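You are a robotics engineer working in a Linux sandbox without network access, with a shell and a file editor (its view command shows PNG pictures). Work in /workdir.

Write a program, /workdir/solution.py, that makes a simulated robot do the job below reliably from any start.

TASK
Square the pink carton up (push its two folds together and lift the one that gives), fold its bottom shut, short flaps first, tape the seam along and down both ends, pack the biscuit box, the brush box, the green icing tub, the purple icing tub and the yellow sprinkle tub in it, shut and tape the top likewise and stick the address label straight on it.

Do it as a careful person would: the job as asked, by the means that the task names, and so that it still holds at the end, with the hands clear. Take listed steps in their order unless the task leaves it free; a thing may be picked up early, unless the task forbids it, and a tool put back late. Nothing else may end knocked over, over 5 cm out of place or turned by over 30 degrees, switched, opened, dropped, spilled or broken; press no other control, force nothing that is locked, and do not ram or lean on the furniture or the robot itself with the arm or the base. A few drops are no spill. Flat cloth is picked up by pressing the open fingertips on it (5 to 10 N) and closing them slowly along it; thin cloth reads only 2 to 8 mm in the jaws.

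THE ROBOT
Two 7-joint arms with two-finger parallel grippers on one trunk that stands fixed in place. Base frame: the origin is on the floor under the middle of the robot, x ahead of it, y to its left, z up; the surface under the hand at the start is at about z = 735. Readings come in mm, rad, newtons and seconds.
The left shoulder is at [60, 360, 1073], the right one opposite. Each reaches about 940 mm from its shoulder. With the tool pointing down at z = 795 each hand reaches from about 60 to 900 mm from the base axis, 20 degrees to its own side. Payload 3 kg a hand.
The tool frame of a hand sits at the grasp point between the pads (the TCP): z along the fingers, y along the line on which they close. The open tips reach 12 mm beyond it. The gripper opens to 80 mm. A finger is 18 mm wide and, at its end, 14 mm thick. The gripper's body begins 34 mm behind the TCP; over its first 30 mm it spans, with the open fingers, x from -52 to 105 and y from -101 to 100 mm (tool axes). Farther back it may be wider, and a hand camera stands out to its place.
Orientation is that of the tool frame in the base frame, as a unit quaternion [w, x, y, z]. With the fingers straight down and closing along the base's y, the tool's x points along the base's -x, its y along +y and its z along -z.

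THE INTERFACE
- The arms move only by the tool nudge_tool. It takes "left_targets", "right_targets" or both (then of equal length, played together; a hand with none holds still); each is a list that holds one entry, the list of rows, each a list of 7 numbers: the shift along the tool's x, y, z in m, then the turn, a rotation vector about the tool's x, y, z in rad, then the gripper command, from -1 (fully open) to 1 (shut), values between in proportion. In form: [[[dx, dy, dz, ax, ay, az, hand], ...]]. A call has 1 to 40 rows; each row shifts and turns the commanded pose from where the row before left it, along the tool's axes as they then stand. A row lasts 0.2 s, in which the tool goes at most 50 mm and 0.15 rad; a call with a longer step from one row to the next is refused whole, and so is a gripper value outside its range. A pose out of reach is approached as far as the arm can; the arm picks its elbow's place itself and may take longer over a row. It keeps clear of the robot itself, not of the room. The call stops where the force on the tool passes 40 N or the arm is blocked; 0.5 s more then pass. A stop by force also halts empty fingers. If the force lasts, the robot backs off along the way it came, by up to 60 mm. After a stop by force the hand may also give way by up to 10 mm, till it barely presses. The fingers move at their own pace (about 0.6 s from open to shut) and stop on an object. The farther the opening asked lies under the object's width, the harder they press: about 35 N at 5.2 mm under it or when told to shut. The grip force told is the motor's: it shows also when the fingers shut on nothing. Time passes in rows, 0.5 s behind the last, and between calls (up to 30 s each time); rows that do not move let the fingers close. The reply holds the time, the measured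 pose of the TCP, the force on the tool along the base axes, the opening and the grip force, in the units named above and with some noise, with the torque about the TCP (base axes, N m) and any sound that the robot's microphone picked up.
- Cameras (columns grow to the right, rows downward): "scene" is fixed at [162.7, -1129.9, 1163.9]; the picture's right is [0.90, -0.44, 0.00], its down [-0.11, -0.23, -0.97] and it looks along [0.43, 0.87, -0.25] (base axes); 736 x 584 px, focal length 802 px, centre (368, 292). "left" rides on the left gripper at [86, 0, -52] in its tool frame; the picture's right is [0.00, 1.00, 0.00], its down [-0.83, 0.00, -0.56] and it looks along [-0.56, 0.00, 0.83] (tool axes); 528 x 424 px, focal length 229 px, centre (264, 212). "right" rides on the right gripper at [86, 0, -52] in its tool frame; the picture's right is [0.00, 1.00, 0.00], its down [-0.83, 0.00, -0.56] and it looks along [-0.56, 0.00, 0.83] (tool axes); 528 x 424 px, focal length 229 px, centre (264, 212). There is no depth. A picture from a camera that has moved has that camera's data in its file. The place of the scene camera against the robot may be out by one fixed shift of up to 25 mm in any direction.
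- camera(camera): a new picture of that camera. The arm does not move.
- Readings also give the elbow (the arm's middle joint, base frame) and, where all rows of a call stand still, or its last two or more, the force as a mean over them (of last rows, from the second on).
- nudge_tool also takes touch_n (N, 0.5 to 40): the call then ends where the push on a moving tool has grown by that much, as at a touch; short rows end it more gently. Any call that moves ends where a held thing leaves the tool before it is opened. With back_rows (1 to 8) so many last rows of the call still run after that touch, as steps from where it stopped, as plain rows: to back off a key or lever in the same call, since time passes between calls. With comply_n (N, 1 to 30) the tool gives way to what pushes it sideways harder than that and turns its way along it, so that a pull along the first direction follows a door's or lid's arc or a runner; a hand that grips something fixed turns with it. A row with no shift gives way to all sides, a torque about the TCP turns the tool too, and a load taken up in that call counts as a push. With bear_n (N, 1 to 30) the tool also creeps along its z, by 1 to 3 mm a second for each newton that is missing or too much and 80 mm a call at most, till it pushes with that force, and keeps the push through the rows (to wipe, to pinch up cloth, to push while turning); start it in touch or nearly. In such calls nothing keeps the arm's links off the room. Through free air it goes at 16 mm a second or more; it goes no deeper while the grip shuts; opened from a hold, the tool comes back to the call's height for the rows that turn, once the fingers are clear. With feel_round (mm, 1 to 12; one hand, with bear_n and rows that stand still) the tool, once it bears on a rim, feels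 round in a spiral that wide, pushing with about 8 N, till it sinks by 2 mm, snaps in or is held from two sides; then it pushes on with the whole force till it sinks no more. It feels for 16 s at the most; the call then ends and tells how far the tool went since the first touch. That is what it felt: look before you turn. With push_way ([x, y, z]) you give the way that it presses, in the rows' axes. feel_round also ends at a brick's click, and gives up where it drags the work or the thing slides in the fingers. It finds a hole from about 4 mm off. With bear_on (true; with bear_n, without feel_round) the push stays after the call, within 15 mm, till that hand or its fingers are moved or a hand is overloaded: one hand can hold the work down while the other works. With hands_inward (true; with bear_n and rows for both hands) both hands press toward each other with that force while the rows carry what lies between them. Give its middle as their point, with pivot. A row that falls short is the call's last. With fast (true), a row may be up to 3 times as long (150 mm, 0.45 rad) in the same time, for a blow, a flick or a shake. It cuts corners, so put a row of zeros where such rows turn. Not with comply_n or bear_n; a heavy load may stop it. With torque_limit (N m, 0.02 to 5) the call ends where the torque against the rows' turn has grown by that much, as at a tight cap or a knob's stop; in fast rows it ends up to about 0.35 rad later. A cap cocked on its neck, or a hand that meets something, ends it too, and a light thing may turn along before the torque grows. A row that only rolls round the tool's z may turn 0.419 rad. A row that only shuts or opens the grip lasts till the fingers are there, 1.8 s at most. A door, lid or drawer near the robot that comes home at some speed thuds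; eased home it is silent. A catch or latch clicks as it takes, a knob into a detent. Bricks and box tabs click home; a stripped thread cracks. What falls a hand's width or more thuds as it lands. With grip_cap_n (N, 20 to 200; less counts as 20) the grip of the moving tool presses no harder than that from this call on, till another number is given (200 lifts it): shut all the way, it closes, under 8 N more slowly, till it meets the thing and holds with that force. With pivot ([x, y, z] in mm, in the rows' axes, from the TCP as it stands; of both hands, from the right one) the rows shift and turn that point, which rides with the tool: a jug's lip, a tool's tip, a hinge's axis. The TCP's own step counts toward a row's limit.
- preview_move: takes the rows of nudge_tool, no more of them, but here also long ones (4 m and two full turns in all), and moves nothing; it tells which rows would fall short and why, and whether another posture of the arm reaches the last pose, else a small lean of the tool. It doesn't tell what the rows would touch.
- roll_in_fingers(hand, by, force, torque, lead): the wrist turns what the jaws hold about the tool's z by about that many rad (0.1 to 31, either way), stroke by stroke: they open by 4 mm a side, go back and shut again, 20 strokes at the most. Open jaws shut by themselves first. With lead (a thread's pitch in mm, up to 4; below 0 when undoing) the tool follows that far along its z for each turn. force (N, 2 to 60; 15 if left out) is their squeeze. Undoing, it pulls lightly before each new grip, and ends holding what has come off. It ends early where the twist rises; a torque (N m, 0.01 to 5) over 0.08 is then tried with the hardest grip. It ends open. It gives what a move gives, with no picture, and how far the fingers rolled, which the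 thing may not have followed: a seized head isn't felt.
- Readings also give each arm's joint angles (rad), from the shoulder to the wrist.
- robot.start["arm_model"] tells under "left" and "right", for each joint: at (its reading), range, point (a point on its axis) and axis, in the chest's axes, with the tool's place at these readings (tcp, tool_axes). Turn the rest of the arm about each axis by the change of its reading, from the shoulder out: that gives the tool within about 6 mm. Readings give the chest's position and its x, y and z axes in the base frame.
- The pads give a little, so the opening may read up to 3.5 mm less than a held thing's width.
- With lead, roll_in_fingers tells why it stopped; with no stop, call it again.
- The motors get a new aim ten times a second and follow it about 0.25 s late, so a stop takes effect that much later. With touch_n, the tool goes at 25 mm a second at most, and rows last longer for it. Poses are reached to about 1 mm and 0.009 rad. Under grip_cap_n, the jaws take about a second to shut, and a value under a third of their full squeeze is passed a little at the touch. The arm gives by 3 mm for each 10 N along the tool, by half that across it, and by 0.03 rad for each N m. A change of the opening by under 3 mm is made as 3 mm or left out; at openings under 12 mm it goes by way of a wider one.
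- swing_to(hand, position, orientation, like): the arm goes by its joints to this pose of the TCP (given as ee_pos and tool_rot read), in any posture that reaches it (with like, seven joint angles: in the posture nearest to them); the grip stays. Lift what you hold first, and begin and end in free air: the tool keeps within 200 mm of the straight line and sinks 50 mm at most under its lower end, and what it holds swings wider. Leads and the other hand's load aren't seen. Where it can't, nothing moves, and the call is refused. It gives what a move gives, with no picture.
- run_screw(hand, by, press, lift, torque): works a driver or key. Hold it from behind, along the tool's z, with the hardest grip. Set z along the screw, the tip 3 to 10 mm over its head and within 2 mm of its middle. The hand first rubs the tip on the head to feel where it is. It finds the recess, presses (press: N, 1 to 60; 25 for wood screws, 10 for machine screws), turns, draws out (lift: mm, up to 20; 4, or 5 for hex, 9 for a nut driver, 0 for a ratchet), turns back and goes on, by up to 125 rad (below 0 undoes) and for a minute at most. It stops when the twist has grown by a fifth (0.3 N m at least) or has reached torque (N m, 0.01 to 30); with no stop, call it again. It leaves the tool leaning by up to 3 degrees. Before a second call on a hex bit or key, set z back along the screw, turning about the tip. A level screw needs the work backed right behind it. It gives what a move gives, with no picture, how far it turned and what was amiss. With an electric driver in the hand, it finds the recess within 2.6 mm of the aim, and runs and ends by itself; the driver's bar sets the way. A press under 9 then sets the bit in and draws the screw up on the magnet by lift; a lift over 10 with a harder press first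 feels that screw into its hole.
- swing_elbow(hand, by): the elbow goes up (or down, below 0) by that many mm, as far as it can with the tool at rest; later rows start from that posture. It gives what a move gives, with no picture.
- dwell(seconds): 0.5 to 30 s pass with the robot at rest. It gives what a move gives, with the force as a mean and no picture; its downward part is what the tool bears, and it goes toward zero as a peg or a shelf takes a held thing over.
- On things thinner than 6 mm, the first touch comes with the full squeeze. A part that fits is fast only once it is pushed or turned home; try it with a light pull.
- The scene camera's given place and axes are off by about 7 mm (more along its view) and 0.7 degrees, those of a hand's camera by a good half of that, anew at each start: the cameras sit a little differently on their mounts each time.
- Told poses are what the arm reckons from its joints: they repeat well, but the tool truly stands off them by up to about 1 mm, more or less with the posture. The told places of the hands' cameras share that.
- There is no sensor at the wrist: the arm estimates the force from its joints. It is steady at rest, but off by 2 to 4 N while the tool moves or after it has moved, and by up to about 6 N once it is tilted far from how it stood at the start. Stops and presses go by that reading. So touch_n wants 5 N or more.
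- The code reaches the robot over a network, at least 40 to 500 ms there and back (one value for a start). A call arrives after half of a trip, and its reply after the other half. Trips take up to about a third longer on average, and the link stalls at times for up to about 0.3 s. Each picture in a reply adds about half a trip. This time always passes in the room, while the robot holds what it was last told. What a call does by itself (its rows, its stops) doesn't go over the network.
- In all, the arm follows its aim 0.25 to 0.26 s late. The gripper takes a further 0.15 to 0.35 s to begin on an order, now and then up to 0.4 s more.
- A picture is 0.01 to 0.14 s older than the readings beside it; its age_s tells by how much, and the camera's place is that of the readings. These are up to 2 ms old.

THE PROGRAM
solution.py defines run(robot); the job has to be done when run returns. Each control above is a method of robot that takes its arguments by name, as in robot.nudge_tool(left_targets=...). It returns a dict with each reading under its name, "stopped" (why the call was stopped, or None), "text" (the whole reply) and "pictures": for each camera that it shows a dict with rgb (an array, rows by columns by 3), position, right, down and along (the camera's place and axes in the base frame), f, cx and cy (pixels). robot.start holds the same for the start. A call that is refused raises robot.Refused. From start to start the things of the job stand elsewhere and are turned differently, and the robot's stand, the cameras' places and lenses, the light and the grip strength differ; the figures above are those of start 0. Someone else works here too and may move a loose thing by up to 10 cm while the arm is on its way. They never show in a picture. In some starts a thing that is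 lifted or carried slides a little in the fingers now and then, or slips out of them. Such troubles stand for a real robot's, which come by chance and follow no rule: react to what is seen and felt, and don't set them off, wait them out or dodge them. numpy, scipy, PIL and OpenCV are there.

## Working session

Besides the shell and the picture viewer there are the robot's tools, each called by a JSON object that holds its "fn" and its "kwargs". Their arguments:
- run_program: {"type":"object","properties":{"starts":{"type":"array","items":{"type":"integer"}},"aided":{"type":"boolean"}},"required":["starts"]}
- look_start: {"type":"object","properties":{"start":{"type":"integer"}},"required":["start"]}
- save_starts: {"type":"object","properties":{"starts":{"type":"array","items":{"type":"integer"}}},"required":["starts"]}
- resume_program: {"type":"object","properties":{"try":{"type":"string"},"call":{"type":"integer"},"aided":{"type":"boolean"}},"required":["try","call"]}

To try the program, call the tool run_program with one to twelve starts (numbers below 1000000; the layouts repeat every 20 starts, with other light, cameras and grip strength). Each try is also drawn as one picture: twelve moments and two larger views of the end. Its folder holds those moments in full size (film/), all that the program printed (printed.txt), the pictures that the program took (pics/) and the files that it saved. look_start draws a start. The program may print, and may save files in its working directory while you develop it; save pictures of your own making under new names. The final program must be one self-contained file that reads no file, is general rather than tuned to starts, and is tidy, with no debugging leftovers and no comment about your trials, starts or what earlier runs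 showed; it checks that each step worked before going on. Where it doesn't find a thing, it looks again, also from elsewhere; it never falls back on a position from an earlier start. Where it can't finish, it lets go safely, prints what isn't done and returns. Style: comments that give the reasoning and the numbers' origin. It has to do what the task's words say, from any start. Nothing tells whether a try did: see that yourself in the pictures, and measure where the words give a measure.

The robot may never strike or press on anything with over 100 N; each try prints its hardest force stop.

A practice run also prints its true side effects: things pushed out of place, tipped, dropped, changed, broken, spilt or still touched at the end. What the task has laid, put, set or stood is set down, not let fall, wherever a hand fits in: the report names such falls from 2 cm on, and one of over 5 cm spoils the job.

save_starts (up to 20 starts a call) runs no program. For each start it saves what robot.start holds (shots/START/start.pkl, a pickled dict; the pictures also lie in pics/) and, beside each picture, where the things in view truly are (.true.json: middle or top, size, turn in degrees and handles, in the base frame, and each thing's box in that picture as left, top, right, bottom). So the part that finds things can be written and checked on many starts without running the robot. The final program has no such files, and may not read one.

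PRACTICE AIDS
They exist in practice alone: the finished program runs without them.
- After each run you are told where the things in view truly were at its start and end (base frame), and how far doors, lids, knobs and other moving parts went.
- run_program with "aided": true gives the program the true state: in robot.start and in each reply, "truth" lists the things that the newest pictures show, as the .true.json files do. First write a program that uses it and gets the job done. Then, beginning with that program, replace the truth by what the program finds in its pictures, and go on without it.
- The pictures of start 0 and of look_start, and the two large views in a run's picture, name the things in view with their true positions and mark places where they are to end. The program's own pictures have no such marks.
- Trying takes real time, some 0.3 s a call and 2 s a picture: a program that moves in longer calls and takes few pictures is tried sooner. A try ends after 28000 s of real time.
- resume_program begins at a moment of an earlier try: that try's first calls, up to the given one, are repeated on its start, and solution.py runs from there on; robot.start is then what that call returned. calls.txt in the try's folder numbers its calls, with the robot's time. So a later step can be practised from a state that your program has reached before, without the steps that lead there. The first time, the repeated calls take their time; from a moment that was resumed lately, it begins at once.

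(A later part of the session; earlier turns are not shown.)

```bash
cd /workdir && cat src/a_base.py src/b_arm.py
```

```text
import re
from collections import Counter, namedtuple
from contextlib import suppress
from functools import partial

import cv2
import numpy as np
from scipy.spatial.transform import Rotation

X, Y, Z = np.eye(3)
DOWN = np.diag([-1.0, 1.0, -1.0])      # tool axes with the fingers straight down
HANDS = ('left', 'right')
CAMERAS = ('scene', *HANDS)


class Trouble(Exception):
    """A step has not gone as meant; whoever catches this looks again before going on."""


class Refusal(Trouble):
    """The robot has refused a call, and nothing has moved."""


# ---------------------------------------------------------------- geometry
# Lengths are mm and angles degrees. A pose is (position, matrix of axes); a way is a list of poses.

def vec(*v):
    return np.array(v, float)


def unit(v):
    return np.asarray(v, float) / np.linalg.norm(v)


def sind(a):
    return np.sin(np.radians(a))


def cosd(a):
    return np.cos(np.radians(a))


def wrap(angle, period=360):
    return (angle + period / 2) % period - period / 2


def rot(axis, angle):
    return Rotation.from_rotvec(unit(axis) * np.radians(angle)).as_matrix()


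def frame(z, x):
    """Axes with this z, and with their x as near to the given one as can be."""
    z = unit(z)
    x = unit(x - z * np.dot(x, z))
    return np.column_stack([x, np.cross(z, x), z])


def shifted(pose, by):
    return pose[0] + by, pose[1]


def slid(pose, slide):
    """The pose for a hand whose load has slid between the pads: along the tool's x and z, and about its y."""
    return pose[0] + pose[1] @ vec(slide[0], 0, slide[1]), pose[1] @ rot(Y, slide[2])


def steps_between(a, b, step, turn):
    """How many steps of at most `step` mm and `turn` rad lead from one pose to the other."""
    angle = Rotation.from_matrix(a[1].T @ b[1]).magnitude()
    return int(max(1, np.ceil(max(np.linalg.norm(b[0] - a[0]) / step, angle / turn) - 1e-6)))


def between(a, b, n):
    spin = Rotation.from_matrix(a[1].T @ b[1]).as_rotvec()
    return [(a[0] + (b[0] - a[0]) * k, a[1] @ Rotation.from_rotvec(spin * k).as_matrix())
            for k in np.arange(1, n + 1) / n]


def filled(ways, step, turn):
    """The hands' ways (of equal length) with poses put in between, still in step with each other."""
    out = {hand: [way[0]] for hand, way in ways.items()}
    for k in range(1, len(next(iter(ways.values())))):
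        n = max(steps_between(way[k - 1], way[k], step, turn) for way in ways.values())
        for hand, way in ways.items():
            out[hand] += between(way[k - 1], way[k], n)
    return out


def part(ways, start, stop=None):
    return {hand: way[start:stop] for hand, way in ways.items()}


def joined(stages):
    return {hand: [pose for ways in stages.values() for pose in ways[hand]] for hand in HANDS}


def paired(moments):
    """A list of (left pose, right pose) as the two hands' ways."""
    return {hand: [m[i] for m in moments] for i, hand in enumerate(HANDS)}


# ---------------------------------------------------------------- the arms

class Arm:
    """One arm's kinematics from robot.start['arm_model'], for many postures at once."""

    LINK_RADII = vec(65, 70, 60, 58, 36, 50, 55)       # upper arm, elbow, then along the forearm
    # Balls (x, y, z, radius; tool axes) that wrap the wrist, the gripper's body, its camera and the fingers.
    HAND = np.array([[0, 0, -240, 46], [0, 0, -207, 52], [0, 0, -160, 46], [0, 0, -115, 44]]
                    + [[0, y, -110, 28] for y in (-62, 62)] + [[0, y, -66, 33] for y in (-72, -36, 0, 36, 72)]
                    + [[86, 0, -52, 20], [55, 0, -78, 12], [-36, 0, -66, 18]] + [[0, y, -5, 18] for y in (-45, 45)], float)
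    WRIST, GRIPPER, FINGERS, LOAD = 7, 11, 21, 23      # where each part begins among the balls of the whole arm

    def __init__(self, model, chest, side):
        self.side = side
        self.zero, self.limits = np.array(model['at']), np.array(model['range'])
        self.points, self.axes = np.array(model['point']) + chest, np.array([unit(a) for a in model['axis']])
        self.tcp, self.tool = np.array(model['tcp']) + chest, np.array(model['tool_axes']).T
        self.cross = np.array([np.cross(np.eye(3), a) for a in self.axes])
        self.load = np.zeros((0, 4))                   # balls round what the hand holds

    def forward(self, q):
        d = (q - self.zero)[:, :, None, None]
        turns = np.eye(3) + np.sin(d) * self.cross + (1 - np.cos(d)) * (self.cross @ self.cross)
        R, t = np.tile(np.eye(3), (len(q), 1, 1)), np.zeros((len(q), 3))
        points, axes = np.empty((len(q), 7, 3)), np.empty((len(q), 7, 3))
        for i in range(7):
            points[:, i], axes[:, i] = R @ self.points[i] + t, R @ self.axes[i]
            R = R @ turns[:, i]
            t = points[:, i] - R @ self.points[i]
        return R @ self.tcp + t, R @ self.tool, points, axes

    def inverse(self, pose, q, rounds=3):
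        """Damped least-motion steps toward the pose, as the robot takes them; also the error left."""
        for k in range(rounds + 1):
            p, R, points, axes = self.forward(q)
            e = np.hstack([(pose[0] - p) / 300, Rotation.from_matrix(pose[1] @ R.transpose(0, 2, 1)).as_rotvec()])
            error = np.abs(e).max(1)
            if k == rounds or error.max() < 2e-3:
                return q, error
            J = np.concatenate([np.cross(axes, p[:, None] - points) / 300, axes], 2)
            dq = (J @ np.linalg.solve(J.transpose(0, 2, 1) @ J + 1e-3 * np.eye(6), e[..., None]))[..., 0]
            q = np.clip(q + dq * np.minimum(1, 0.4 / (np.abs(dq).max(1, keepdims=True) + 1e-9)), *self.limits.T)

    def postures(self, pose, now):
        """Distinct postures that reach the pose, from seeds near the present one and spread widely."""
        rng = np.random.default_rng(0)
        q = rng.uniform([-1.0, -0.6, -1.0, 1.2, -2.3, -0.3, -3.4], [1.4, 1.0, 1.0, 2.8, 2.3, 2.8, 1.9], (90, 7))
        q[0], q[1:20] = now, now + rng.normal(0, 0.3, (19, 7))
        q, error = self.inverse(pose, np.clip(q, *self.limits.T), 40)
        kept = []
        for one in q[error < 3e-3]:
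            if all(np.abs(one - other).max() > 0.12 for other in kept):
                kept.append(one)
        return np.array(kept).reshape(-1, 7)

    def follow(self, q, way):
        track = []
        for pose in way:
            q, error = self.inverse(pose, q)
            track.append((q, error))
        return map(np.array, zip(*track))

    def balls(self, q):
        """Balls (x, y, z, radius) round the links, the hand and the load."""
        p, R, points, axes = self.forward(q.reshape(-1, 7))
        elbow, wrist, beam = points[:, 3], points[:, 4], -self.side * 80 * axes[:, 5]
        forearm = 384 * np.sign(np.sum(axes[:, 4] * (wrist - elbow), 1, keepdims=True)) * axes[:, 4]
        links = np.stack([(points[:, 1] + 2 * points[:, 2]) / 3, elbow, wrist - 0.8 * forearm, wrist - 0.55 * forearm,
                          wrist - 0.28 * forearm + beam, wrist + beam, wrist], 1)
        carried = np.vstack([self.HAND, self.load])
        middles = np.concatenate([links, p[:, None] + carried[:, :3] @ R.transpose(0, 2, 1)], 1)
        radii = np.broadcast_to(np.r_[self.LINK_RADII, carried[:, 3]][:, None], (*middles.shape[:2], 1))
        return np.concatenate([middles, radii], 2).reshape(*q.shape[:-1], -1, 4)


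def gap_between(a, b, grippers=False):
    """Least gap between two arms' balls. Grippers and loads, placed on purpose, may be left out against each other."""
    a, b = a[..., :, None, :], b[..., None, :, :]
    gaps = np.linalg.norm(a[..., :3] - b[..., :3], axis=-1) - a[..., 3] - b[..., 3]
    if not grippers:
        gaps[..., Arm.GRIPPER:, Arm.GRIPPER:] = np.inf
    return gaps.min((-1, -2))


def gap_to_blocks(balls, blocks):
    """Least gap to blocks that stand on the work top: (x, y, yaw, half length, half width, top, corner radius)."""
    x, y, z, r = np.moveaxis(balls, -1, 0)
    gaps = np.full(x.shape, 500.0)
    for bx, by, yaw, length, width, top, corner in blocks:
        along, across = (x - bx) * cosd(yaw) + (y - by) * sind(yaw), (y - by) * cosd(yaw) - (x - bx) * sind(yaw)
        along, across = np.abs(along) - length + corner, np.abs(across) - width + corner
        aside = np.hypot(np.maximum(along, 0), np.maximum(across, 0)) + np.minimum(np.maximum(along, across), 0) - corner
        inside = np.minimum(np.maximum(aside, z - top), 0)
        gaps = np.minimum(gaps, np.hypot(np.maximum(aside, 0), np.maximum(z - top, 0)) + inside)
    return (gaps - r).min(-1)


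def hand_balls(way, opening):
    """Small balls over fingers, body, camera, back plate and wrist, at each pose of the way."""
    shape = np.array([[0, side * (opening / 2 + y), z, 9] for side in (1, -1) for y, z in ((6, 4), (9, -10), (14, -25))]
                     + [[x, y, z, r] for wide, z, r in ((14, -40, 6), (22, -70, 10), (18, -95, 10)) for x in (wide, -wide)
                        for y in np.linspace(r - 101, 101 - r, 11)]
                     + [[92, 0, -61, 21], [55, 0, -78, 10]] + [[-48, y, z, 5] for y in (14, -14) for z in (-55, -84)]
                     + Arm.HAND[Arm.HAND[:, 2] < -100].tolist())
    return np.vstack([np.c_[p + shape[:, :3] @ R.T, shape[:, 3]] for p, R in way])


def gap_to_room(balls, blocks):
    """Least gap to the wall on the left, to the trunk and, for the links, to what stands on the work top."""
    x, y, z, r = np.moveaxis(balls, -1, 0)
    return np.min([(np.minimum(535 - y, np.hypot(x + 20, y) - 115) - r).min(-1), (z - r - TABLE)[..., :Arm.WRIST].min(-1),
                   gap_to_blocks(balls[..., :Arm.WRIST, :], blocks)], 0)


def plan(arms, now, ways, blocks, stay=(), alone=False):
    """Postures to begin the ways in, best first, as (score, {hand: joint angles}).

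    The robot keeps its posture along rows, so the start has to suit the whole way. The score is the
    least of: room to the joints' limits in rad, gaps in 100 mm, and a penalty for poses out of reach.
    Hands in `stay` keep the posture they have; with `alone` the other arm will be out of the way.
    """
    ways, found = filled(ways, 40, 0.15), {}
    for hand, arm in arms.items():
        if hand not in ways:
            found[hand] = now[hand][None], np.ones(1), np.zeros(1), arm.balls(now[hand][None])[None]
            continue
        q = now[hand][None] if hand in stay else arm.postures(ways[hand][0], now[hand])
        if not len(q):
            return []
        track, error = arm.follow(q, ways[hand])
        balls = arm.balls(track)
        room = np.minimum(track - arm.limits[:, 0], arm.limits[:, 1] - track).min((0, 2))
        score = np.min([room - 10 * np.maximum(error.max(0) - 0.01, 0), gap_to_room(balls, blocks).min(0) / 100,
                        (balls[:, :, 1, 2].min(0) - 1050) / 300], 0)
        # A short swing, a smooth track and an upright elbow are liked.
        cost = (0.02 * np.linalg.norm(q - now[hand], axis=1) + 0.03 * np.abs(track[:, :, [0, 2]]).mean((0, 2))
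                + 0.1 * np.abs(np.diff(track, axis=0, append=track[-1:])).max((0, 2)))
        best = np.argsort(cost - np.minimum(score, 0.35))[:12]
        found[hand] = q[best], score[best], cost[best], balls[::2, best]
    (ql, sl, cl, bl), (qr, sr, cr, br) = found['left'], found['right']
    apart = 1 if alone else gap_between(bl[:, :, None], br[:, None]).min(0) / 100
    scores = np.array(np.broadcast_arrays(sl[:, None], sr, apart))
    score = scores.min(0)
    merit = np.minimum(score, 0.3) + 0.5 * np.minimum(scores, 0.35).sum(0) - cl[:, None] - cr
    order = zip(*np.unravel_index(np.argsort(-merit, axis=None), merit.shape))
    return [(score[i, j], {'left': ql[i], 'right': qr[j]}) for i, j in order]


Hold = namedtuple('Hold', 'name place grip')       # a thing, where it stood, and the hand's pose that took it there
HOME = {'left': (vec(480, 300, 1140), DOWN), 'right': (vec(480, -300, 1140), DOWN)}     # with a view of the work
PARK = {'left': (vec(580, 420, 1200), DOWN), 'right': (vec(580, -420, 1200), DOWN)}     # out of the other's way


def other(hand):
    return HANDS[hand == 'left']


class Bot:
    """The robot, moved by poses in the base frame, and what it knows of the work."""

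    def __init__(self, robot):
        self.robot, self.reading, self.heard = robot, dict(robot.start), Counter()
        chest = np.array(robot.start['chest position'])
        self.arms = {hand: Arm(robot.start['arm_model'][hand], chest, side) for hand, side in zip(HANDS, (1, -1))}
        self.aim = {hand: self.pose(hand) for hand in HANDS}
        self.opening = {hand: 80 for hand in HANDS}
        self.mounts, self.casts, self.lessons = {camera: np.zeros(6) for camera in CAMERAS}, {}, 0
        self.tube = self.box = self.edge = None        # the carton lying or standing; the work top's near edge
        self.places, self.blocks = {}, {}              # what stands about, by name: (x, y, yaw) and the room it takes
        self.held, self.packed = {}, []                # a Hold by hand; what has gone into or onto the carton
        self.gun_place = None                          # where the tape gun is to be put back, while it is away

    def get(self, hand, what):
        return np.array(self.reading[f'{hand}_{what}'], float)

    def pose(self, hand):
        w, x, y, z = self.get(hand, 'tool_rot')
        return self.get(hand, 'ee_pos'), Rotation.from_quat([x, y, z, w]).as_matrix()

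    def balls(self, hand):
        return self.arms[hand].balls(self.get(hand, 'joint angles'))

    def call(self, control, **arguments):
        try:
            reply = getattr(self.robot, control)(**arguments)
        except self.robot.Refused as refusal:
            raise Refusal(f'{control} refused: {refusal}')
        self.reading.update(reply)
        for sounds in re.findall(r'heard: (.*)', reply['text']):
            self.heard.update(sounds.split(', '))
        if slip := re.search(r'(left|right) hand\): the held thing left', reply['stopped'] or ''):
            self.aim = {hand: self.pose(hand) for hand in HANDS}
            raise Trouble(f'the {self.unload(slip[1])} has slipped out of the hand')
        return reply

    def go(self, ways, step=40, turn=0.13, still=0, jaws=None, **options):
        """Follows the ways by rows of at most `step` mm and `turn` rad, then rests for `still` rows.

        Returns True where a touch that was asked for ended the move; any other stop is a Trouble.
        """
        ways = filled({hand: [self.aim[hand], *way] for hand, way in ways.items()}, step, turn)
        rows = {}
        for hand, way in ways.items():
            way += way[-1:] * still
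            if jaws is not None:
                self.opening[hand] = jaws
            rows[hand] = [[*map(float, R.T @ (q - p) / 1000), *map(float, Rotation.from_matrix(R.T @ Q).as_rotvec()),
                           float(1 - self.opening[hand] / 40)] for (p, R), (q, Q) in zip(way, way[1:])]
        for i in range(0, len(rows[hand]), 40):
            reply = self.call('nudge_tool', **{f'{hand}_targets': [rows[hand][i:i + 40]] for hand in ways}, **options)
            if reply['stopped'] or 'out of reach' in reply['text']:
                self.aim.update({hand: self.pose(hand) for hand in ways})
                if reply['stopped'] and 'touch_n' in options:
                    return True
                raise Trouble(reply['stopped'] or 'a pose was out of reach')
        self.aim.update({hand: way[-1] for hand, way in ways.items()})
        return False

    def move(self, hand, *way, **how):
        return self.go({hand: way}, **how)

    def shift(self, hand, by, **how):
        return self.move(hand, shifted(self.aim[hand], by), **how)

    def jaws(self, hand, opening, still=4, **options):
        self.move(hand, self.aim[hand], jaws=opening, still=still, **options)

    def take(self, hand, name, width, balls):
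        """Shuts the jaws on a thing; lets go again unless they read about its width. `balls` wrap it, in tool axes."""
        opening = self.opening[hand]
        self.jaws(hand, 0)
        if not -5 < self.get(hand, 'grip_width') - width < 3:          # the pads give by up to 3.5 mm
            self.jaws(hand, opening)
            raise Trouble(f'the {name} is not between the fingers')
        self.held[hand], self.arms[hand].load = Hold(name, self.places[name], self.aim[hand]), balls
        del self.blocks[name]

    def check_hold(self, hand):
        if self.get(hand, 'grip_width') < 8:
            raise Trouble(f'the {self.unload(hand)} has slipped out of the hand')

    def unload(self, hand):
        """Notes that the hand is empty, and tells what it held."""
        self.arms[hand].load = np.zeros((0, 4))
        return self.held.pop(hand).name if hand in self.held else 'load'

    def let_go(self, hand, opening):
        self.jaws(hand, opening)
        self.unload(hand)

    def drag(self, hand, start, end):
        """Slides a flat thing under the two fingertips, which press on it with some 10 N."""
        self.move(hand, shifted(start, 20 * Z))
        if not self.move(hand, shifted(start, -6 * Z), step=4, touch_n=7):
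            raise Trouble('the fingertips meet nothing')
        down = (self.aim[hand][0][2] - start[0][2] - 3.5) * Z
        self.move(hand, shifted(start, down), shifted(end, down), step=5, turn=0.03, still=2)
        self.move(hand, shifted(end, 200 * Z))

    def dwell(self, seconds):
        self.call('dwell', seconds=seconds)

    def clutter(self, *but):
        return [block for name, blocks in self.blocks.items() if name not in ('carton', *but) for block in blocks]

    def options(self, ways, **how):
        return plan(self.arms, {hand: self.get(hand, 'joint angles') for hand in HANDS}, ways, self.clutter(), **how)

    def score(self, ways, **how):
        options = self.options(ways, **how)
        return options[0][0] if options else -9

    def ready(self, ways, jaws=None, stay=(), alone=False):
        """Swings to the first poses of the ways, in postures that suit the whole of them."""
        options = self.options(ways, stay=stay, alone=alone)
        if not options:
            raise Trouble('no posture reaches the place')
        movers = [hand for hand in ways if hand not in stay]
        if jaws is not None and any(self.opening[hand] != jaws for hand in movers):
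            self.go({hand: [self.aim[hand]] for hand in movers}, jaws=jaws)
        refused = {hand: [] for hand in movers}
        for _, posture in options[:1] * 2 + options[:40]:          # the best posture is worth more than one route
            waiting = list(movers)
            while waiting:
                routes = [(*self.route(hand, ways[hand][0], posture[hand], refused[hand]), hand) for hand in waiting]
                _, route, hand = max(routes, key=lambda r: r[0])
                if not all(r[1] for r in routes) or not all(self.swing(hand, *leg, refused[hand]) for leg in route):
                    break
                waiting.remove(hand)
            else:
                return
        raise Trouble('the arms find no way to their places')

    def route(self, hand, pose, posture, refused):
        """The least gap on the best route there, and its swings as (pose, posture); none of them has been refused yet.

        A swing goes evenly by the joints. Where that is not clear, it is made higher up or by way of the rest pose.
        """
        arm, now = self.arms[hand], self.get(hand, 'joint angles')
        neighbour, blocks = self.balls(other(hand)), self.clutter() + self.blocks.get('carton', [])

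        def leg(pose, near):
            return pose, arm.inverse(pose, near[None], 20)[0][0]

        def gap(route):
            stops = [now] + [q for _, q in route]
            gaps = [25]
            for a, b in zip(stops, stops[1:]):
                track = np.linspace(a, b, 16)[1:-1]
                balls, heights = arm.balls(track), arm.forward(np.vstack([a, b, track]))[0][:, 2]
                gaps += [gap_to_blocks(balls, blocks).min(), gap_between(balls, neighbour, True).min(),
                         gap_to_room(balls, blocks).min() + 15, heights[2:].min() - heights[:2].min() + 60]
            return min(gaps)

        def untried(route):
            stops = [now] + [q for _, q in route]
            return all(np.abs(np.r_[a, b] - ends).max() > 0.1 for a, b in zip(stops, stops[1:]) for ends in refused)

        goal, rest = (pose, posture), leg(HOME[hand], arm.zero)
        up, over = leg(shifted(self.aim[hand], 110 * Z), now), leg(shifted(pose, 110 * Z), posture)
        routes = [[rest, goal], [up, rest, goal]]
        if all(np.abs(posture - ends[7:]).max() > 0.5 for ends in refused):
            routes += [[goal], [up, goal]]
        routes += [[*route[:-1], over, goal] for route in routes]
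        if np.abs(rest[1] - now).max() < 0.1:
            routes = [[leg for leg in route if leg is not rest] for route in routes]
        return max(((gap(route), route) for route in routes if untried(route)), key=lambda r: r[0] - 2 * len(r[1]),
                   default=(0, []))

    def swing(self, hand, pose, posture, refused):
        x, y, z, w = map(float, Rotation.from_matrix(pose[1]).as_quat())
        try:
            reply = self.call('swing_to', hand=hand, position=pose[0].tolist(), orientation=[w, x, y, z],
                              like=posture.tolist())
        except Refusal:
            refused.append(np.r_[self.get(hand, 'joint angles'), posture])
            return False
        self.aim[hand] = self.pose(hand)
        if reply['stopped']:
            raise Trouble(reply['stopped'])
        return True

    def withdraw(self):
        """Lifts the hands straight up out of whatever they are in: empty ones first, and of those the higher one."""
        self.aim = {hand: self.pose(hand) for hand in HANDS}
        clear = max([TABLE + 200] + [block[5] + 70 for block in self.blocks.get('carton', [])])
        for _ in range(2):
            for hand in sorted(HANDS, key=lambda hand: (hand in self.held, -self.aim[hand][0][2])):
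                with suppress(Trouble):                    # as high as it goes; the swing from there checks its way
                    self.lift(hand, clear + 130 * (hand in self.held))
            self.part_arms()

    def lift(self, hand, height):
        """Straight up toward this height, as far as the other arm leaves room."""
        arm, rises = self.arms[hand], np.arange(0, max(height - self.aim[hand][0][2], 0) + 10, 15)
        track, _ = arm.follow(self.get(hand, 'joint angles')[None], [shifted(self.aim[hand], rise * Z) for rise in rises])
        gaps = gap_between(arm.balls(track[:, 0]), self.balls(other(hand)), True)
        if rise := rises[np.logical_and.accumulate(gaps > min(gaps[0] - 2, 10))][-1]:
            self.shift(hand, rise * Z, step=15)

    def part_arms(self):
        """Where the arms are too close for a swing, steps one hand at a time the way that frees them most."""
        def gaps(hand, by):
            arm, blocks = self.arms[hand], self.clutter() + self.blocks.get('carton', [])
            q, error = arm.inverse(shifted(self.aim[hand], by), self.get(hand, 'joint angles')[None], 10)
            balls = arm.balls(q[0])
            room = min(gap_to_blocks(balls, blocks), gap_to_room(balls, blocks), 20) - 1e3 * error[0]
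            return gap_between(balls, self.balls(other(hand)), True), room

        def merit(hand, by):
            (apart, room), (_, before) = gaps(hand, by), gaps(hand, 0 * by)
            return apart + 2 * min(room - before, 0)

        steps = [(hand, 30 * unit(by)) for hand in HANDS for by in (X, -X, Y, -Y, Z, X + Z, Z - X, Y + Z, Z - Y)]
        for _ in range(8):
            if gaps('left', 0 * Z)[0] < 35:
                with suppress(Trouble):
                    self.shift(*max(steps, key=lambda step: merit(*step)), step=10)

    def rest(self, places, *hands):
        """Swings the hands to their places of rest, HOME or PARK."""
        away = [hand for hand in hands or HANDS if steps_between(self.aim[hand], places[hand], 5, 0.1) > 1]
        if away:
            self.ready({hand: [places[hand]] for hand in away})

    def home(self, *hands):
        self.rest(HOME, *hands)

    def park(self, *hands):
        self.rest(PARK, *hands)
```

```bash
cd /workdir && cat src/h_tape.py src/k_main.py
```

```text
# ---------------------------------------------------------------- taping
# The gun's axes: origin in the middle of the handle, x toward the roller, y toward the blade's side.

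GUN_GRIP, GUN_ROLLER, HANDLE_WIDTH = vec(55, 0, 0), vec(235.7, -30.1, 0), 22
GUN_TO_TOOL = rot(Y, -17) @ DOWN       # held near the roll, to spare the grip; the lean keeps the hand's body off it
GUN_BALLS = np.array([[*((vec(x, y, 0) - GUN_GRIP) @ GUN_TO_TOOL), r]
                      for x, y, r in ((-45, 0, 22), (-5, 0, 22), (133, 27, 58), (215, -15, 40))])
NEAR, TOP, FAR = 4, 10, 76             # how far the handle leads on the right end wall, the top and the left end wall


def gun_way(place):
    axes = rot(Z, place[2])
    pose = vec(*place[:2], TABLE + 29) + axes @ GUN_GRIP, axes @ GUN_TO_TOOL
    return [shifted(pose, Z * rise) for rise in (250, 120, 55, 0)]


def take_gun(b):
    b.ready({'right': gun_way(b.places['tape gun'])}, 50)
    way = close_in(b, 'right', 'tape gun', lambda place: gun_way(place)[1:])
    b.move('right', way[1], shifted(way[2], 30 * Z), step=15)
    if b.move('right', way[2], step=5, still=2, touch_n=10):
        raise Trouble('the fingers meet something beside the handle')
    b.take('right', 'tape gun', HANDLE_WIDTH, GUN_BALLS)
    if b.gun_place is None:
        b.gun_place = b.places['tape gun']
    b.shift('right', 20 * Z, step=4)
    b.shift('right', 230 * Z, step=25)


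def gun_slide(b):
    b.check_hold('right')
    return see_held(b, 'right', 'scene', 'left')


def put_gun_back(b):
    place = b.gun_place
    b.park('left')
    b.ready({'right': gun_way(place)})
    slide = gun_slide(b)
    way = [slid(pose, slide) for pose in gun_way(place)]
    b.move('right', way[1], shifted(way[3], 30 * Z), step=20)
    b.move('right', shifted(way[3], 2 * Z), step=3, still=2, touch_n=12)
    b.let_go('right', 50)
    note(b, 'tape gun', place)
    b.gun_place = None
    b.move('right', way[1], step=10)
    b.move('right', way[0])


def tidy_gun(b):
    """Fetches a gun that has been dropped back to its place, unless it has landed about there."""
    if b.gun_place is not None:
        here, there = (gun_way(place)[-1] for place in (b.places['tape gun'], b.gun_place))
        if steps_between(here, there, 25, 0.2) > 1:
            take_gun(b)
            put_gun_back(b)


def rolling(box, along, up, lean, pry=0):
    """The hand's pose with the roller's middle at this place from the top's middle; the handle leads by `lean`.

    With `pry` the hand is turned on by that much about its grip. The gun then twists in the jaws, which makes a
    soft spring: a straight push of the stiff arm would shove the light carton away.
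    """
    x, y = -box.s * sind(lean) - Z * cosd(lean), Z * sind(lean) - box.s * cosd(lean)
    axes = np.column_stack([x, y, np.cross(x, y)])
    return box.top + box.s * along + Z * up + axes @ (GUN_GRIP - GUN_ROLLER), axes @ rot(Z, -pry) @ GUN_TO_TOOL


def taping_balls(box):
    """The hand and the gun where they come lowest, at the left end wall."""
    way = [rolling(box, *place) for place in ((115, -50, FAR), (117, -48, 55), (160, -48, 45))]
    return np.vstack([hand_balls(way, HANDLE_WIDTH), *(np.c_[p + GUN_BALLS[:, :3] @ R.T, GUN_BALLS[:, 3]] for p, R in way)])


class Strip:
    """One strip of tape: up the right end wall, along the seam and down the left end wall.

    The roller's radius is 13 mm, so it touches the top at up = 13 and the end walls at along = 121.
    Tape is heard to rip off the roll once it sticks, and to snap when the blade cuts it.
    """

    COURSE = ((-170, 130, 0), (-150, -50, NEAR), (-118, -50, NEAR, 6), (-118, -10, NEAR, 16), (-118, 20, NEAR),
              (-95, 20, TOP), (10, 13, TOP), (100, 13, TOP), (98, 15, FAR), (125, 0, FAR), (115, -50, FAR),
              (117, -48, 36), (160, -48, 45), (160, 45, 35))           # in the rough, for choosing postures
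    CLEAR = (-190, 130, 0)                                             # from here the arm can swing freely

    def __init__(self, b):
        self.b, self.slide, self.place = b, np.zeros(3), vec(*self.COURSE[0], 0)

    def course(self, start=0, stop=None):
        return [slid(rolling(self.b.box, *place), self.slide) for place in self.COURSE[start:stop]]

    def go(self, *places, **how):
        """Moves through the places (along, up, lean, pry), turning about the roller on the way."""
        self.b.check_hold('right')
        way = []
        for place in places:
            place, last = np.r_[place, 0][:4], self.place
            n = int(np.abs(place - last)[2:].max() / 4) + 1
            way += [slid(rolling(self.b.box, *(last + (place - last) * k / n)), self.slide) for k in range(1, n + 1)]
            self.place = place
        self.b.move('right', *way, **how)

    def press(self, along, up, most):
        """Presses the roller on in steps of 1.5 mm till the tape takes, or till the push has grown by 14 N."""
        self.b.heard.clear()
        before = self.b.get('right', 'contact_force')
        for _ in range(int(most / 1.5)):
            self.go(self.place + 1.5 * vec(along, up, 0, 0), step=1.5, still=2)
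            if self.b.heard['rip'] or np.linalg.norm(self.b.get('right', 'contact_force') - before) > 14:
                break

    def hold_flaps(self):
        """The left fingers straddle the seam and press both flaps down, with some 10 N, then lean out of the gun's way.

        Steep flaps stand as far apart as the fingers. So the hand comes down rolled and off the middle, to get
        the near finger behind its flap first, and then swerves to do the same for the far one.
        """
        def way_for(box):
            off = max(51 - FLAP * sind(min(box.flaps['far'], box.flaps['near']) - 2), 0)
            return [tip_pose(box.top + 82 * box.s + across * box.f + up * Z, rot(box.s, roll) @ leaning(box.s, lean), 1)
                    for across, up, roll, lean in ((0, 173, 0, 10), (-off, 100, -18, 10), (-off, 66, -18, 10),
                                                   (off, 55, -18, 10), (off / 2, 38, 0, 10), (0, 23, 0, 10),
                                                   (0, -5, 0, 10), (0, -7, 0, 30), (0, -7, 0, 58))]

        b = self.b
        b.ready({'left': way_for(b.box) + way_for(b.box)[-1:] * 6, 'right': self.course(0, 1) * 9 + self.course(1, 7)},
                80, stay=('right',))
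        box = see_carton(b, 'scene', 'left')
        way = way_for(box)
        b.move('left', way[1])
        b.move('left', *way[2:7], step=5, turn=0.08, still=2)
        b.move('left', *way[7:], turn=0.08)
        # A flap that is missed still stands, and shows from the side against the hand; or it has pushed the carton off.
        box.flaps.update(far=90, near=90)
        views, above = look(b, 'scene', 'left'), box.top + grid(np.arange(10, 81, 10), (-45, 45), 35) @ rot(Z, box.yaw).T
        # The card's saturation is 0.3; the white hand takes on up to half of that from it.
        standing = sample(views[0].mask('pink') * views[0].hsv[..., 1], views[0].project(above)[0]).mean(1).max() > 0.22
        if standing or find_carton(b, views) and np.linalg.norm(b.box.rim - box.rim) > 15:
            b.box.flaps.update(far=40, near=40)
            b.move('left', *way[7:5:-1], way[1], step=10, turn=0.08)
            raise Trouble('a flap has slipped past the fingers')
        b.box = box                                        # the look from above was the finer one
        b.jaws('left', 56)

    def up_right_wall(self):
        self.go((-170, 130, 0), (-150, -50, NEAR), step=20)
        self.slide = gun_slide(self.b)
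        self.go((-150, -50, NEAR), (-126, -50, NEAR), step=5, still=3)
        for pry in (1, 2, 3, 4, 6):
            self.go((-121, -50, NEAR, pry), step=3, turn=0.03, still=2)
        for up, pry in ((-40, 7), (-30, 8), (-20, 8.5), (-10, 9)):
            self.go((-121, up, NEAR, pry), step=3, still=2)
        self.go((-123, -10, NEAR), (-126, -8, NEAR), (-124, 20, NEAR), step=4, turn=0.08, still=3)

    def along_seam(self):
        b = self.b
        find_carton(b, look(b, 'scene', 'left'))           # the roller may have pushed it along
        self.go((-96, 20, TOP), step=4, turn=0.08, still=3)
        self.press(0, -1, 21)
        level = self.place[1] - 1
        for along in (-70, -40, 10):
            self.go((along, level, TOP), step=5, still=3)
        b.shift('left', 30 * Z + 20 * b.box.s, step=5)     # by now the tape holds the flaps down
        b.shift('left', 100 * Z + 150 * b.box.s + 100 * X, step=30)
        b.park('left')
        for along in (50, 100):
            self.go((along, level, TOP), step=5, still=3)
        self.go((100, 22, TOP), (98, 24, FAR), step=14, still=3)

    def bear(self):
        """The left hand bears on the far flap, so that the roller has something to press against. Returns its way off."""
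        b, box = self.b, self.b.box
        lean = np.interp(box.rim[0], (500, 570), (20, 7))              # far out, the arm cannot lean the hand so much
        bearing = tip_pose(box.top + 62 * box.f - 10 * box.s - 10 * Z, leaning(rot(Z, 20) @ box.f, lean), 1)
        way = [shifted(bearing, 110 * Z + 40 * box.f), shifted(bearing, 25 * Z), bearing]
        try:
            b.ready({'left': way + [bearing] * 4 + way[:1],
                     'right': self.course(8, 9) * 3 + self.course(9, 13) + self.course(12, 13)}, 80, stay=('right',))
        except Trouble:                                    # a strip half laid is better ended without that help
            return []
        b.move('left', way[1], step=15)
        b.move('left', bearing, step=3, still=2)
        return way[:1]

    def down_left_wall(self):
        b = self.b
        find_carton(b, look(b, 'scene', 'left'))
        way_off = self.bear()
        find_carton(b, look(b, 'scene', 'left'))
        self.go((120, 22, FAR), (130, 6, FAR), (130, -7, FAR), step=3, still=3)
        self.press(-1, 0, 24)
        wall = self.place[0]
        for up in (-18, -28, -38, -48):
            self.go((self.place[0] - 0.5, up, FAR), step=3, still=3)
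        self.cut(wall - 3)
        self.go((135, -48, 45), (160, -48, 45), step=8, still=3)
        b.move('left', *way_off, step=15)
        b.park('left')
        self.go((160, 45, 35), (100, 80, 25), self.CLEAR, step=20)

    def cut(self, along):
        """Rocks the gun back about its roller till the blade meets the tape."""
        self.b.heard.clear()
        for lean in (70, 60, 50, 45, 42, 39, 36, 33, 30, 27, 24):
            self.go((along, -48, lean), step=8, still=3)
            if self.b.heard['snap']:
                break

    def lay(self):
        b = self.b
        b.park('left')
        b.ready({'right': self.course()}, alone=True)
        if b.score({'right': self.course()}, stay=('right',), alone=True) < 0.15:
            b.ready({'right': self.course()}, alone=True)              # the best posture is not always reached in one swing
        try:
            self.hold_flaps()
            self.up_right_wall()
            self.along_seam()
            self.down_left_wall()
        except Trouble:
            b.withdraw()
            if b.held:
                b.park('left')
                b.move('right', rolling(b.box, *self.CLEAR), step=20)
            raise


def taped(b):
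    """Whether tape is seen all along the seam and down both end walls. Glare may hide it from one of the cameras."""
    b.home()
    views = look(b)
    if not find_carton(b, views):
        raise Trouble('the carton is not seen')
    box, (scene, left, right) = b.box, views
    seam, down = box.top + np.arange(-100, 101, 5)[:, None] * box.s, box.top - np.arange(5, 35, 3)[:, None] * Z
    return all(max(view.share('orange', points)[1] for view in facing) > 0.7 for points, facing in
               ((seam, views), (down - END * box.s, (scene, right)), (down + END * box.s, (left,))))


def seal(b):
    if b.held:
        put_gun_back(b)
        survey(b)
    if b.box.flaps['far'] > 85:
        if taped(b):
            return tidy_gun(b)
        b.box.flaps.update(far=60, near=60)                # without tape they may have come up again
        see_carton(b)
    shut(b)
    take_gun(b)
    Strip(b).lay()
    put_gun_back(b)
    if not taped(b):
        raise Trouble('the tape does not run along the seam and down both ends')


# ---------------------------------------------------------------- the job

STEPS = (('finding the things', survey), ('squaring the carton up', square_up), ('standing it bottom up', upend),
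         ('folding the bottom shut', shut), ('taping the bottom', seal), ('turning the carton over', turn_over),
         ('opening its top out', open_out), *((f'packing the {name}', partial(pack, name=name)) for name in GOODS),
         ('folding the top shut', shut_top), ('taping the top', seal), ('sticking the label on', stick_label))
TRIES = 6                        # each step looks at how things stand and does only what is still missing


def give_up(b):
    """Sets down what is still held, where it was taken, and rests the hands."""
    for hand, (name, _, grip) in list(b.held.items()):
        if name == 'tape gun':
            put_gun_back(b)
        else:
            b.ready({hand: [shifted(grip, 200 * Z), grip]})
            b.move(hand, shifted(grip, 30 * Z), step=20)
            b.move(hand, grip, step=5, touch_n=7)
            b.let_go(hand, min(b.get(hand, 'grip_width') + 16, 80))
            b.shift(hand, 200 * Z, step=20)
    b.home()


def carry_out(b, words, step):
    for tried in range(TRIES):
        try:
            if tried and step is not survey and not b.held:
                survey(b)
            step(b)
            return True
        except Trouble as trouble:
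            print(f'While {words}: {trouble}.')
            b.withdraw()
    return False


def run(robot):
    b = Bot(robot)
    for k, (words, step) in enumerate(STEPS):
        if not carry_out(b, words, step):
            print('Not done: ' + ', '.join(words for words, _ in STEPS[k:]) + '.')
            try:
                give_up(b)
            except Trouble as trouble:
                print(f'While clearing the hands: {trouble}.')
            return
    print('The carton is packed, taped and labelled.')
```

```bash
cd /workdir && cat dev/tr.sh; grep -n "TROUBLE\|Trouble\|trouble" runs/078_start133/log.txt | head -20; grep -n "TROUBLE\|Trouble\|trouble" runs/078_start134/log.txt | head -20
```

```text
#!/bin/bash
# tr.sh run before after [width]
grep -v "heard: rip" /workdir/runs/$1/log.txt | grep -n -B${2:-6} -A${3:-0} "^PRINT While" | cut -d- -f2- | cut -c1-${4:-170}
```

```bash
cd /workdir && dev/tr.sh 078_start133 14 14 220 | head -90
```

```text
#487 1112s along_seam<lay R[ 477 -110 1036] F[-1 -5  6] w22.0
#488 1116s along_seam<lay R[ 478  -61 1036] F[-2 -6  6] w22.0
#489 1118s along_seam<lay L[476  28 877] F[-1  0  2] w55.9
   >> the left forearm leant on something, up to 24 N
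   >> stopped in row 8 (left hand): the arm was blocked; the commanded pose is now the measured one
#490 1120s lift<withdraw L[476  28 882] F[-1  2  0] w55.9
   >> the left forearm leant on something, up to 21 N
   >> stopped in row 2 (left hand): the arm was blocked; the commanded pose is now the measured one
#491 1121s lift<withdraw R[ 478  -61 1067] F[-1 -2 -6] w22.0
#492 1123s lift<withdraw L[476  28 941] F[-1  2  0] w55.9
   ready score 0.1
#493 1127s ready<rest L[ 580  420 1200] F[-1 -1  2] w55.9
#494 1131s lay<seal R[ 473 -292 1153] F[-1 -2 -5] w22.0
   >> heard: snap
466:PRINT While taping the top: stopped in row 8 (left hand): the arm was blocked; the commanded pose is now the measured one.
   >> swing_to refused: it found no way there; nothing moved
   >> swing_to refused: it found no way there; nothing moved
#495 1134s ready<put_gun_back R[ 473 -291 1263] F[-1 -3 -4] w22.0
   >> swing_to refused: it found no way there; nothing moved
   >> swing_to refused: it found no way there; nothing moved
#496 1137s ready<put_gun_back R[ 474 -291 1373] F[-3 -2 -6] w22.0
   >> swing_to refused: it found no way there; nothing moved
   >> swing_to refused: it found no way there; nothing moved
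   >> swing_to refused: it found no way there; nothing moved
   route right 0 0
   route right 0 0
   route right 0 0
   route right 0 0
   route right 0 0
   route right 1 11
   >> swing_to refused: it found no way there; nothing moved
   >> swing_to refused: it found no way there; nothing moved
484:PRINT While taping the top: the arms find no way to their places.
   >> swing_to refused: it found no way there; nothing moved
   >> swing_to refused: it found no way there; nothing moved
   >> swing_to refused: it found no way there; nothing moved
   >> swing_to refused: it found no way there; nothing moved
   route right 0 0
   route right 0 0
   >> swing_to refused: it found no way there; nothing moved
   route right 0 0
   route right 0 0
   route right 0 0
   route right 0 0
   route right 0 0
   route right 1 11
   >> swing_to refused: it found no way there; nothing moved
   route right 0 0
500:PRINT While taping the top: the arms find no way to their places.
   >> swing_to refused: it found no way there; nothing moved
   >> swing_to refused: it found no way there; nothing moved
   >> swing_to refused: it found no way there; nothing moved
   >> swing_to refused: it found no way there; nothing moved
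   route right 0 0
   route right 0 0
   >> swing_to refused: it found no way there; nothing moved
   route right 0 0
   route right 0 0
   route right 0 0
   route right 0 0
   route right 0 0
   route right 1 11
   >> swing_to refused: it found no way there; nothing moved
   route right 0 0
516:PRINT While taping the top: the arms find no way to their places.
   >> swing_to refused: it found no way there; nothing moved
   >> swing_to refused: it found no way there; nothing moved
   >> swing_to refused: it found no way there; nothing moved
   >> swing_to refused: it found no way there; nothing moved
   route right 0 0
   route right 0 0
   >> swing_to refused: it found no way there; nothing moved
   route right 0 0
   route right 0 0
   route right 0 0
   route right 0 0
   route right 0 0
   route right 1 11
   >> swing_to refused: it found no way there; nothing moved
   route right 0 0
532:PRINT While taping the top: the arms find no way to their places.
   >> swing_to refused: it found no way there; nothing moved
   >> swing_to refused: it found no way there; nothing moved
   >> swing_to refused: it found no way there; nothing moved
   >> swing_to refused: it found no way there; nothing moved
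   route right 0 0
   route right 0 0
   >> swing_to refused: it found no way there; nothing moved
   route right 0 0
   route right 0 0
```

```bash
cd /workdir && grep -n "^PRINT" runs/078_start134/log.txt | cut -c1-200; grep -n -m1 -B25 -A12 "no way" runs/078_start134/log.txt | cut -c1-220
```

```text
34:PRINT While squaring the carton up: the carton does not stay square.
69:PRINT While squaring the carton up: the carton does not stay square.
152:PRINT While taping the bottom: a pose was out of reach.
353:PRINT While packing the green icing tub: the green icing tub has been moved.
569:PRINT While taping the top: the tape gun has been moved.
695:PRINT While taping the top: the arms find no way to their places.
711:PRINT While taping the top: the arms find no way to their places.
727:PRINT While taping the top: the arms find no way to their places.
743:PRINT While taping the top: the arms find no way to their places.
759:PRINT While taping the top: the arms find no way to their places.
760:PRINT Not done: taping the top, sticking the label on.
776:PRINT While clearing the hands: the arms find no way to their places.
155-#165 319s lift<withdraw R[ 419 -464  888] F[0 0 0] w50.0
156-   >> right hand out of reach, approached as far as the arm can: row 1 (row 1: the arm would meet the robot's body; short by 15.0 mm and 0.0 rad)
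157-#166 322s ready<rest R[ 480 -300 1140] F[ 0 -1  1] w50.0
158-   #169 carton [440. -74.  92.  -2.  92.  92.  42.  43.] 0.87/402 err [ 1.9 -0.2 -0.1 -0.4] true [92. 90. 43. 43.] 
159-   #169 find green icing tub [ 625. -237.    0.] 0.74/82 0.74/82 0.77/85 err [ 2.3 -0.   0. ] 
160-   #169 find purple icing tub [313. 324.   2.] 0.77/30 err [-5.   2.8 -0. ] BAD
161-   #169 find yellow sprinkle tub [319. 165.   1.] 0.83/40 err [0.3 4.2 0. ] 
162-   #169 find biscuit box [660.  48. -30.] 0.90/84 err [-0.8 -2.7 -0.5] 
163-   #169 find brush box [ 590. -120.  -89.] 0.80/82 err [ 0.4 -0.1  0.7] 
164-   #169 find tape gun [ 366. -460.    1.] 0.82/233
165-   #169 find label [529. 246.  -0.] 0.58/41 0.19/16 0.59/41 0.20/19 0.00/0 0.35/7 0.42/8 0.52/17 0.95/41 err [-1.4  1.2 -0. ] 
166-   #169 work_place [440. -75.] 
167-#170 327s ready<take_gun R[ 420 -459 1013] F[ 0 -1  2] w50.0
168-#171 329s close_in<take_gun R[ 421 -460  885] F[0 0 3] w50.0
169-   #172 find tape gun [ 364. -459.    0.] 0.83/127 err [ 0.1 -1.1  0.3] 
170-#173 333s close_in<take_gun R[ 421 -459  819] F[0 0 0] w50.0
171-   #174 find tape gun [ 368. -462.    1.] 0.70/69 0.68/67 0.88/7 0.70/69 1.00/8 0.13/14 0.07/14 err [ 3.8 -4.4  1.4] BAD
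172-#175 335s take_gun<seal R[ 424 -461  794] F[0 0 2] w50.0
173-#176 337s take_gun<seal R[ 424 -462  764] F[0 0 2] w50.0
174-#177 339s jaws<take R[ 424 -462  765] F[0 0 2] w21.8
175-#178 341s take_gun<seal R[ 423 -461  784] F[ 0  0 -4] w21.8
176-#179 344s take_gun<seal R[ 422 -461 1014] F[ 0  0 -2] w21.8
177-   ready score 0.1
178-#180 345s ready<rest L[ 580  421 1200] F[-1  0  2] w79.7
179-   ready score 0.09
180:   >> swing_to refused: it found no way there; nothing moved
181-#181 348s ready<lay R[ 480 -300 1140] F[ 1  0 -5] w21.8
182-   >> swing_to refused: it found no way there; nothing moved
183-#182 349s ready<lay R[ 480 -300 1250] F[ 1  0 -4] w21.8
184-   >> swing_to refused: it found no way there; nothing moved
185-#183 351s ready<lay R[ 480 -300 1140] F[-1  0 -2] w21.8
186-#184 356s ready<lay R[ 447 -274 1225] F[ 1  0 -2] w21.8
187-   ready score 0.1
188-#185 357s ready<lay R[ 447 -274 1225] F[ 0  1 -2] w21.8
189-   ready score 0.1
190-#186 360s ready<hold_flaps L[ 438    1 1101] F[0 1 1] w79.7
191-   #188 carton [440. -73.  92.  -1.  92.  92.  43.  43.] 0.86/382 err [ 1.9  0.4 -0.  -0.3] true [92. 90. 43. 43.] 
192-#189 362s hold_flaps<lay L[ 432    2 1028] F[0 1 0] w79.7
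```

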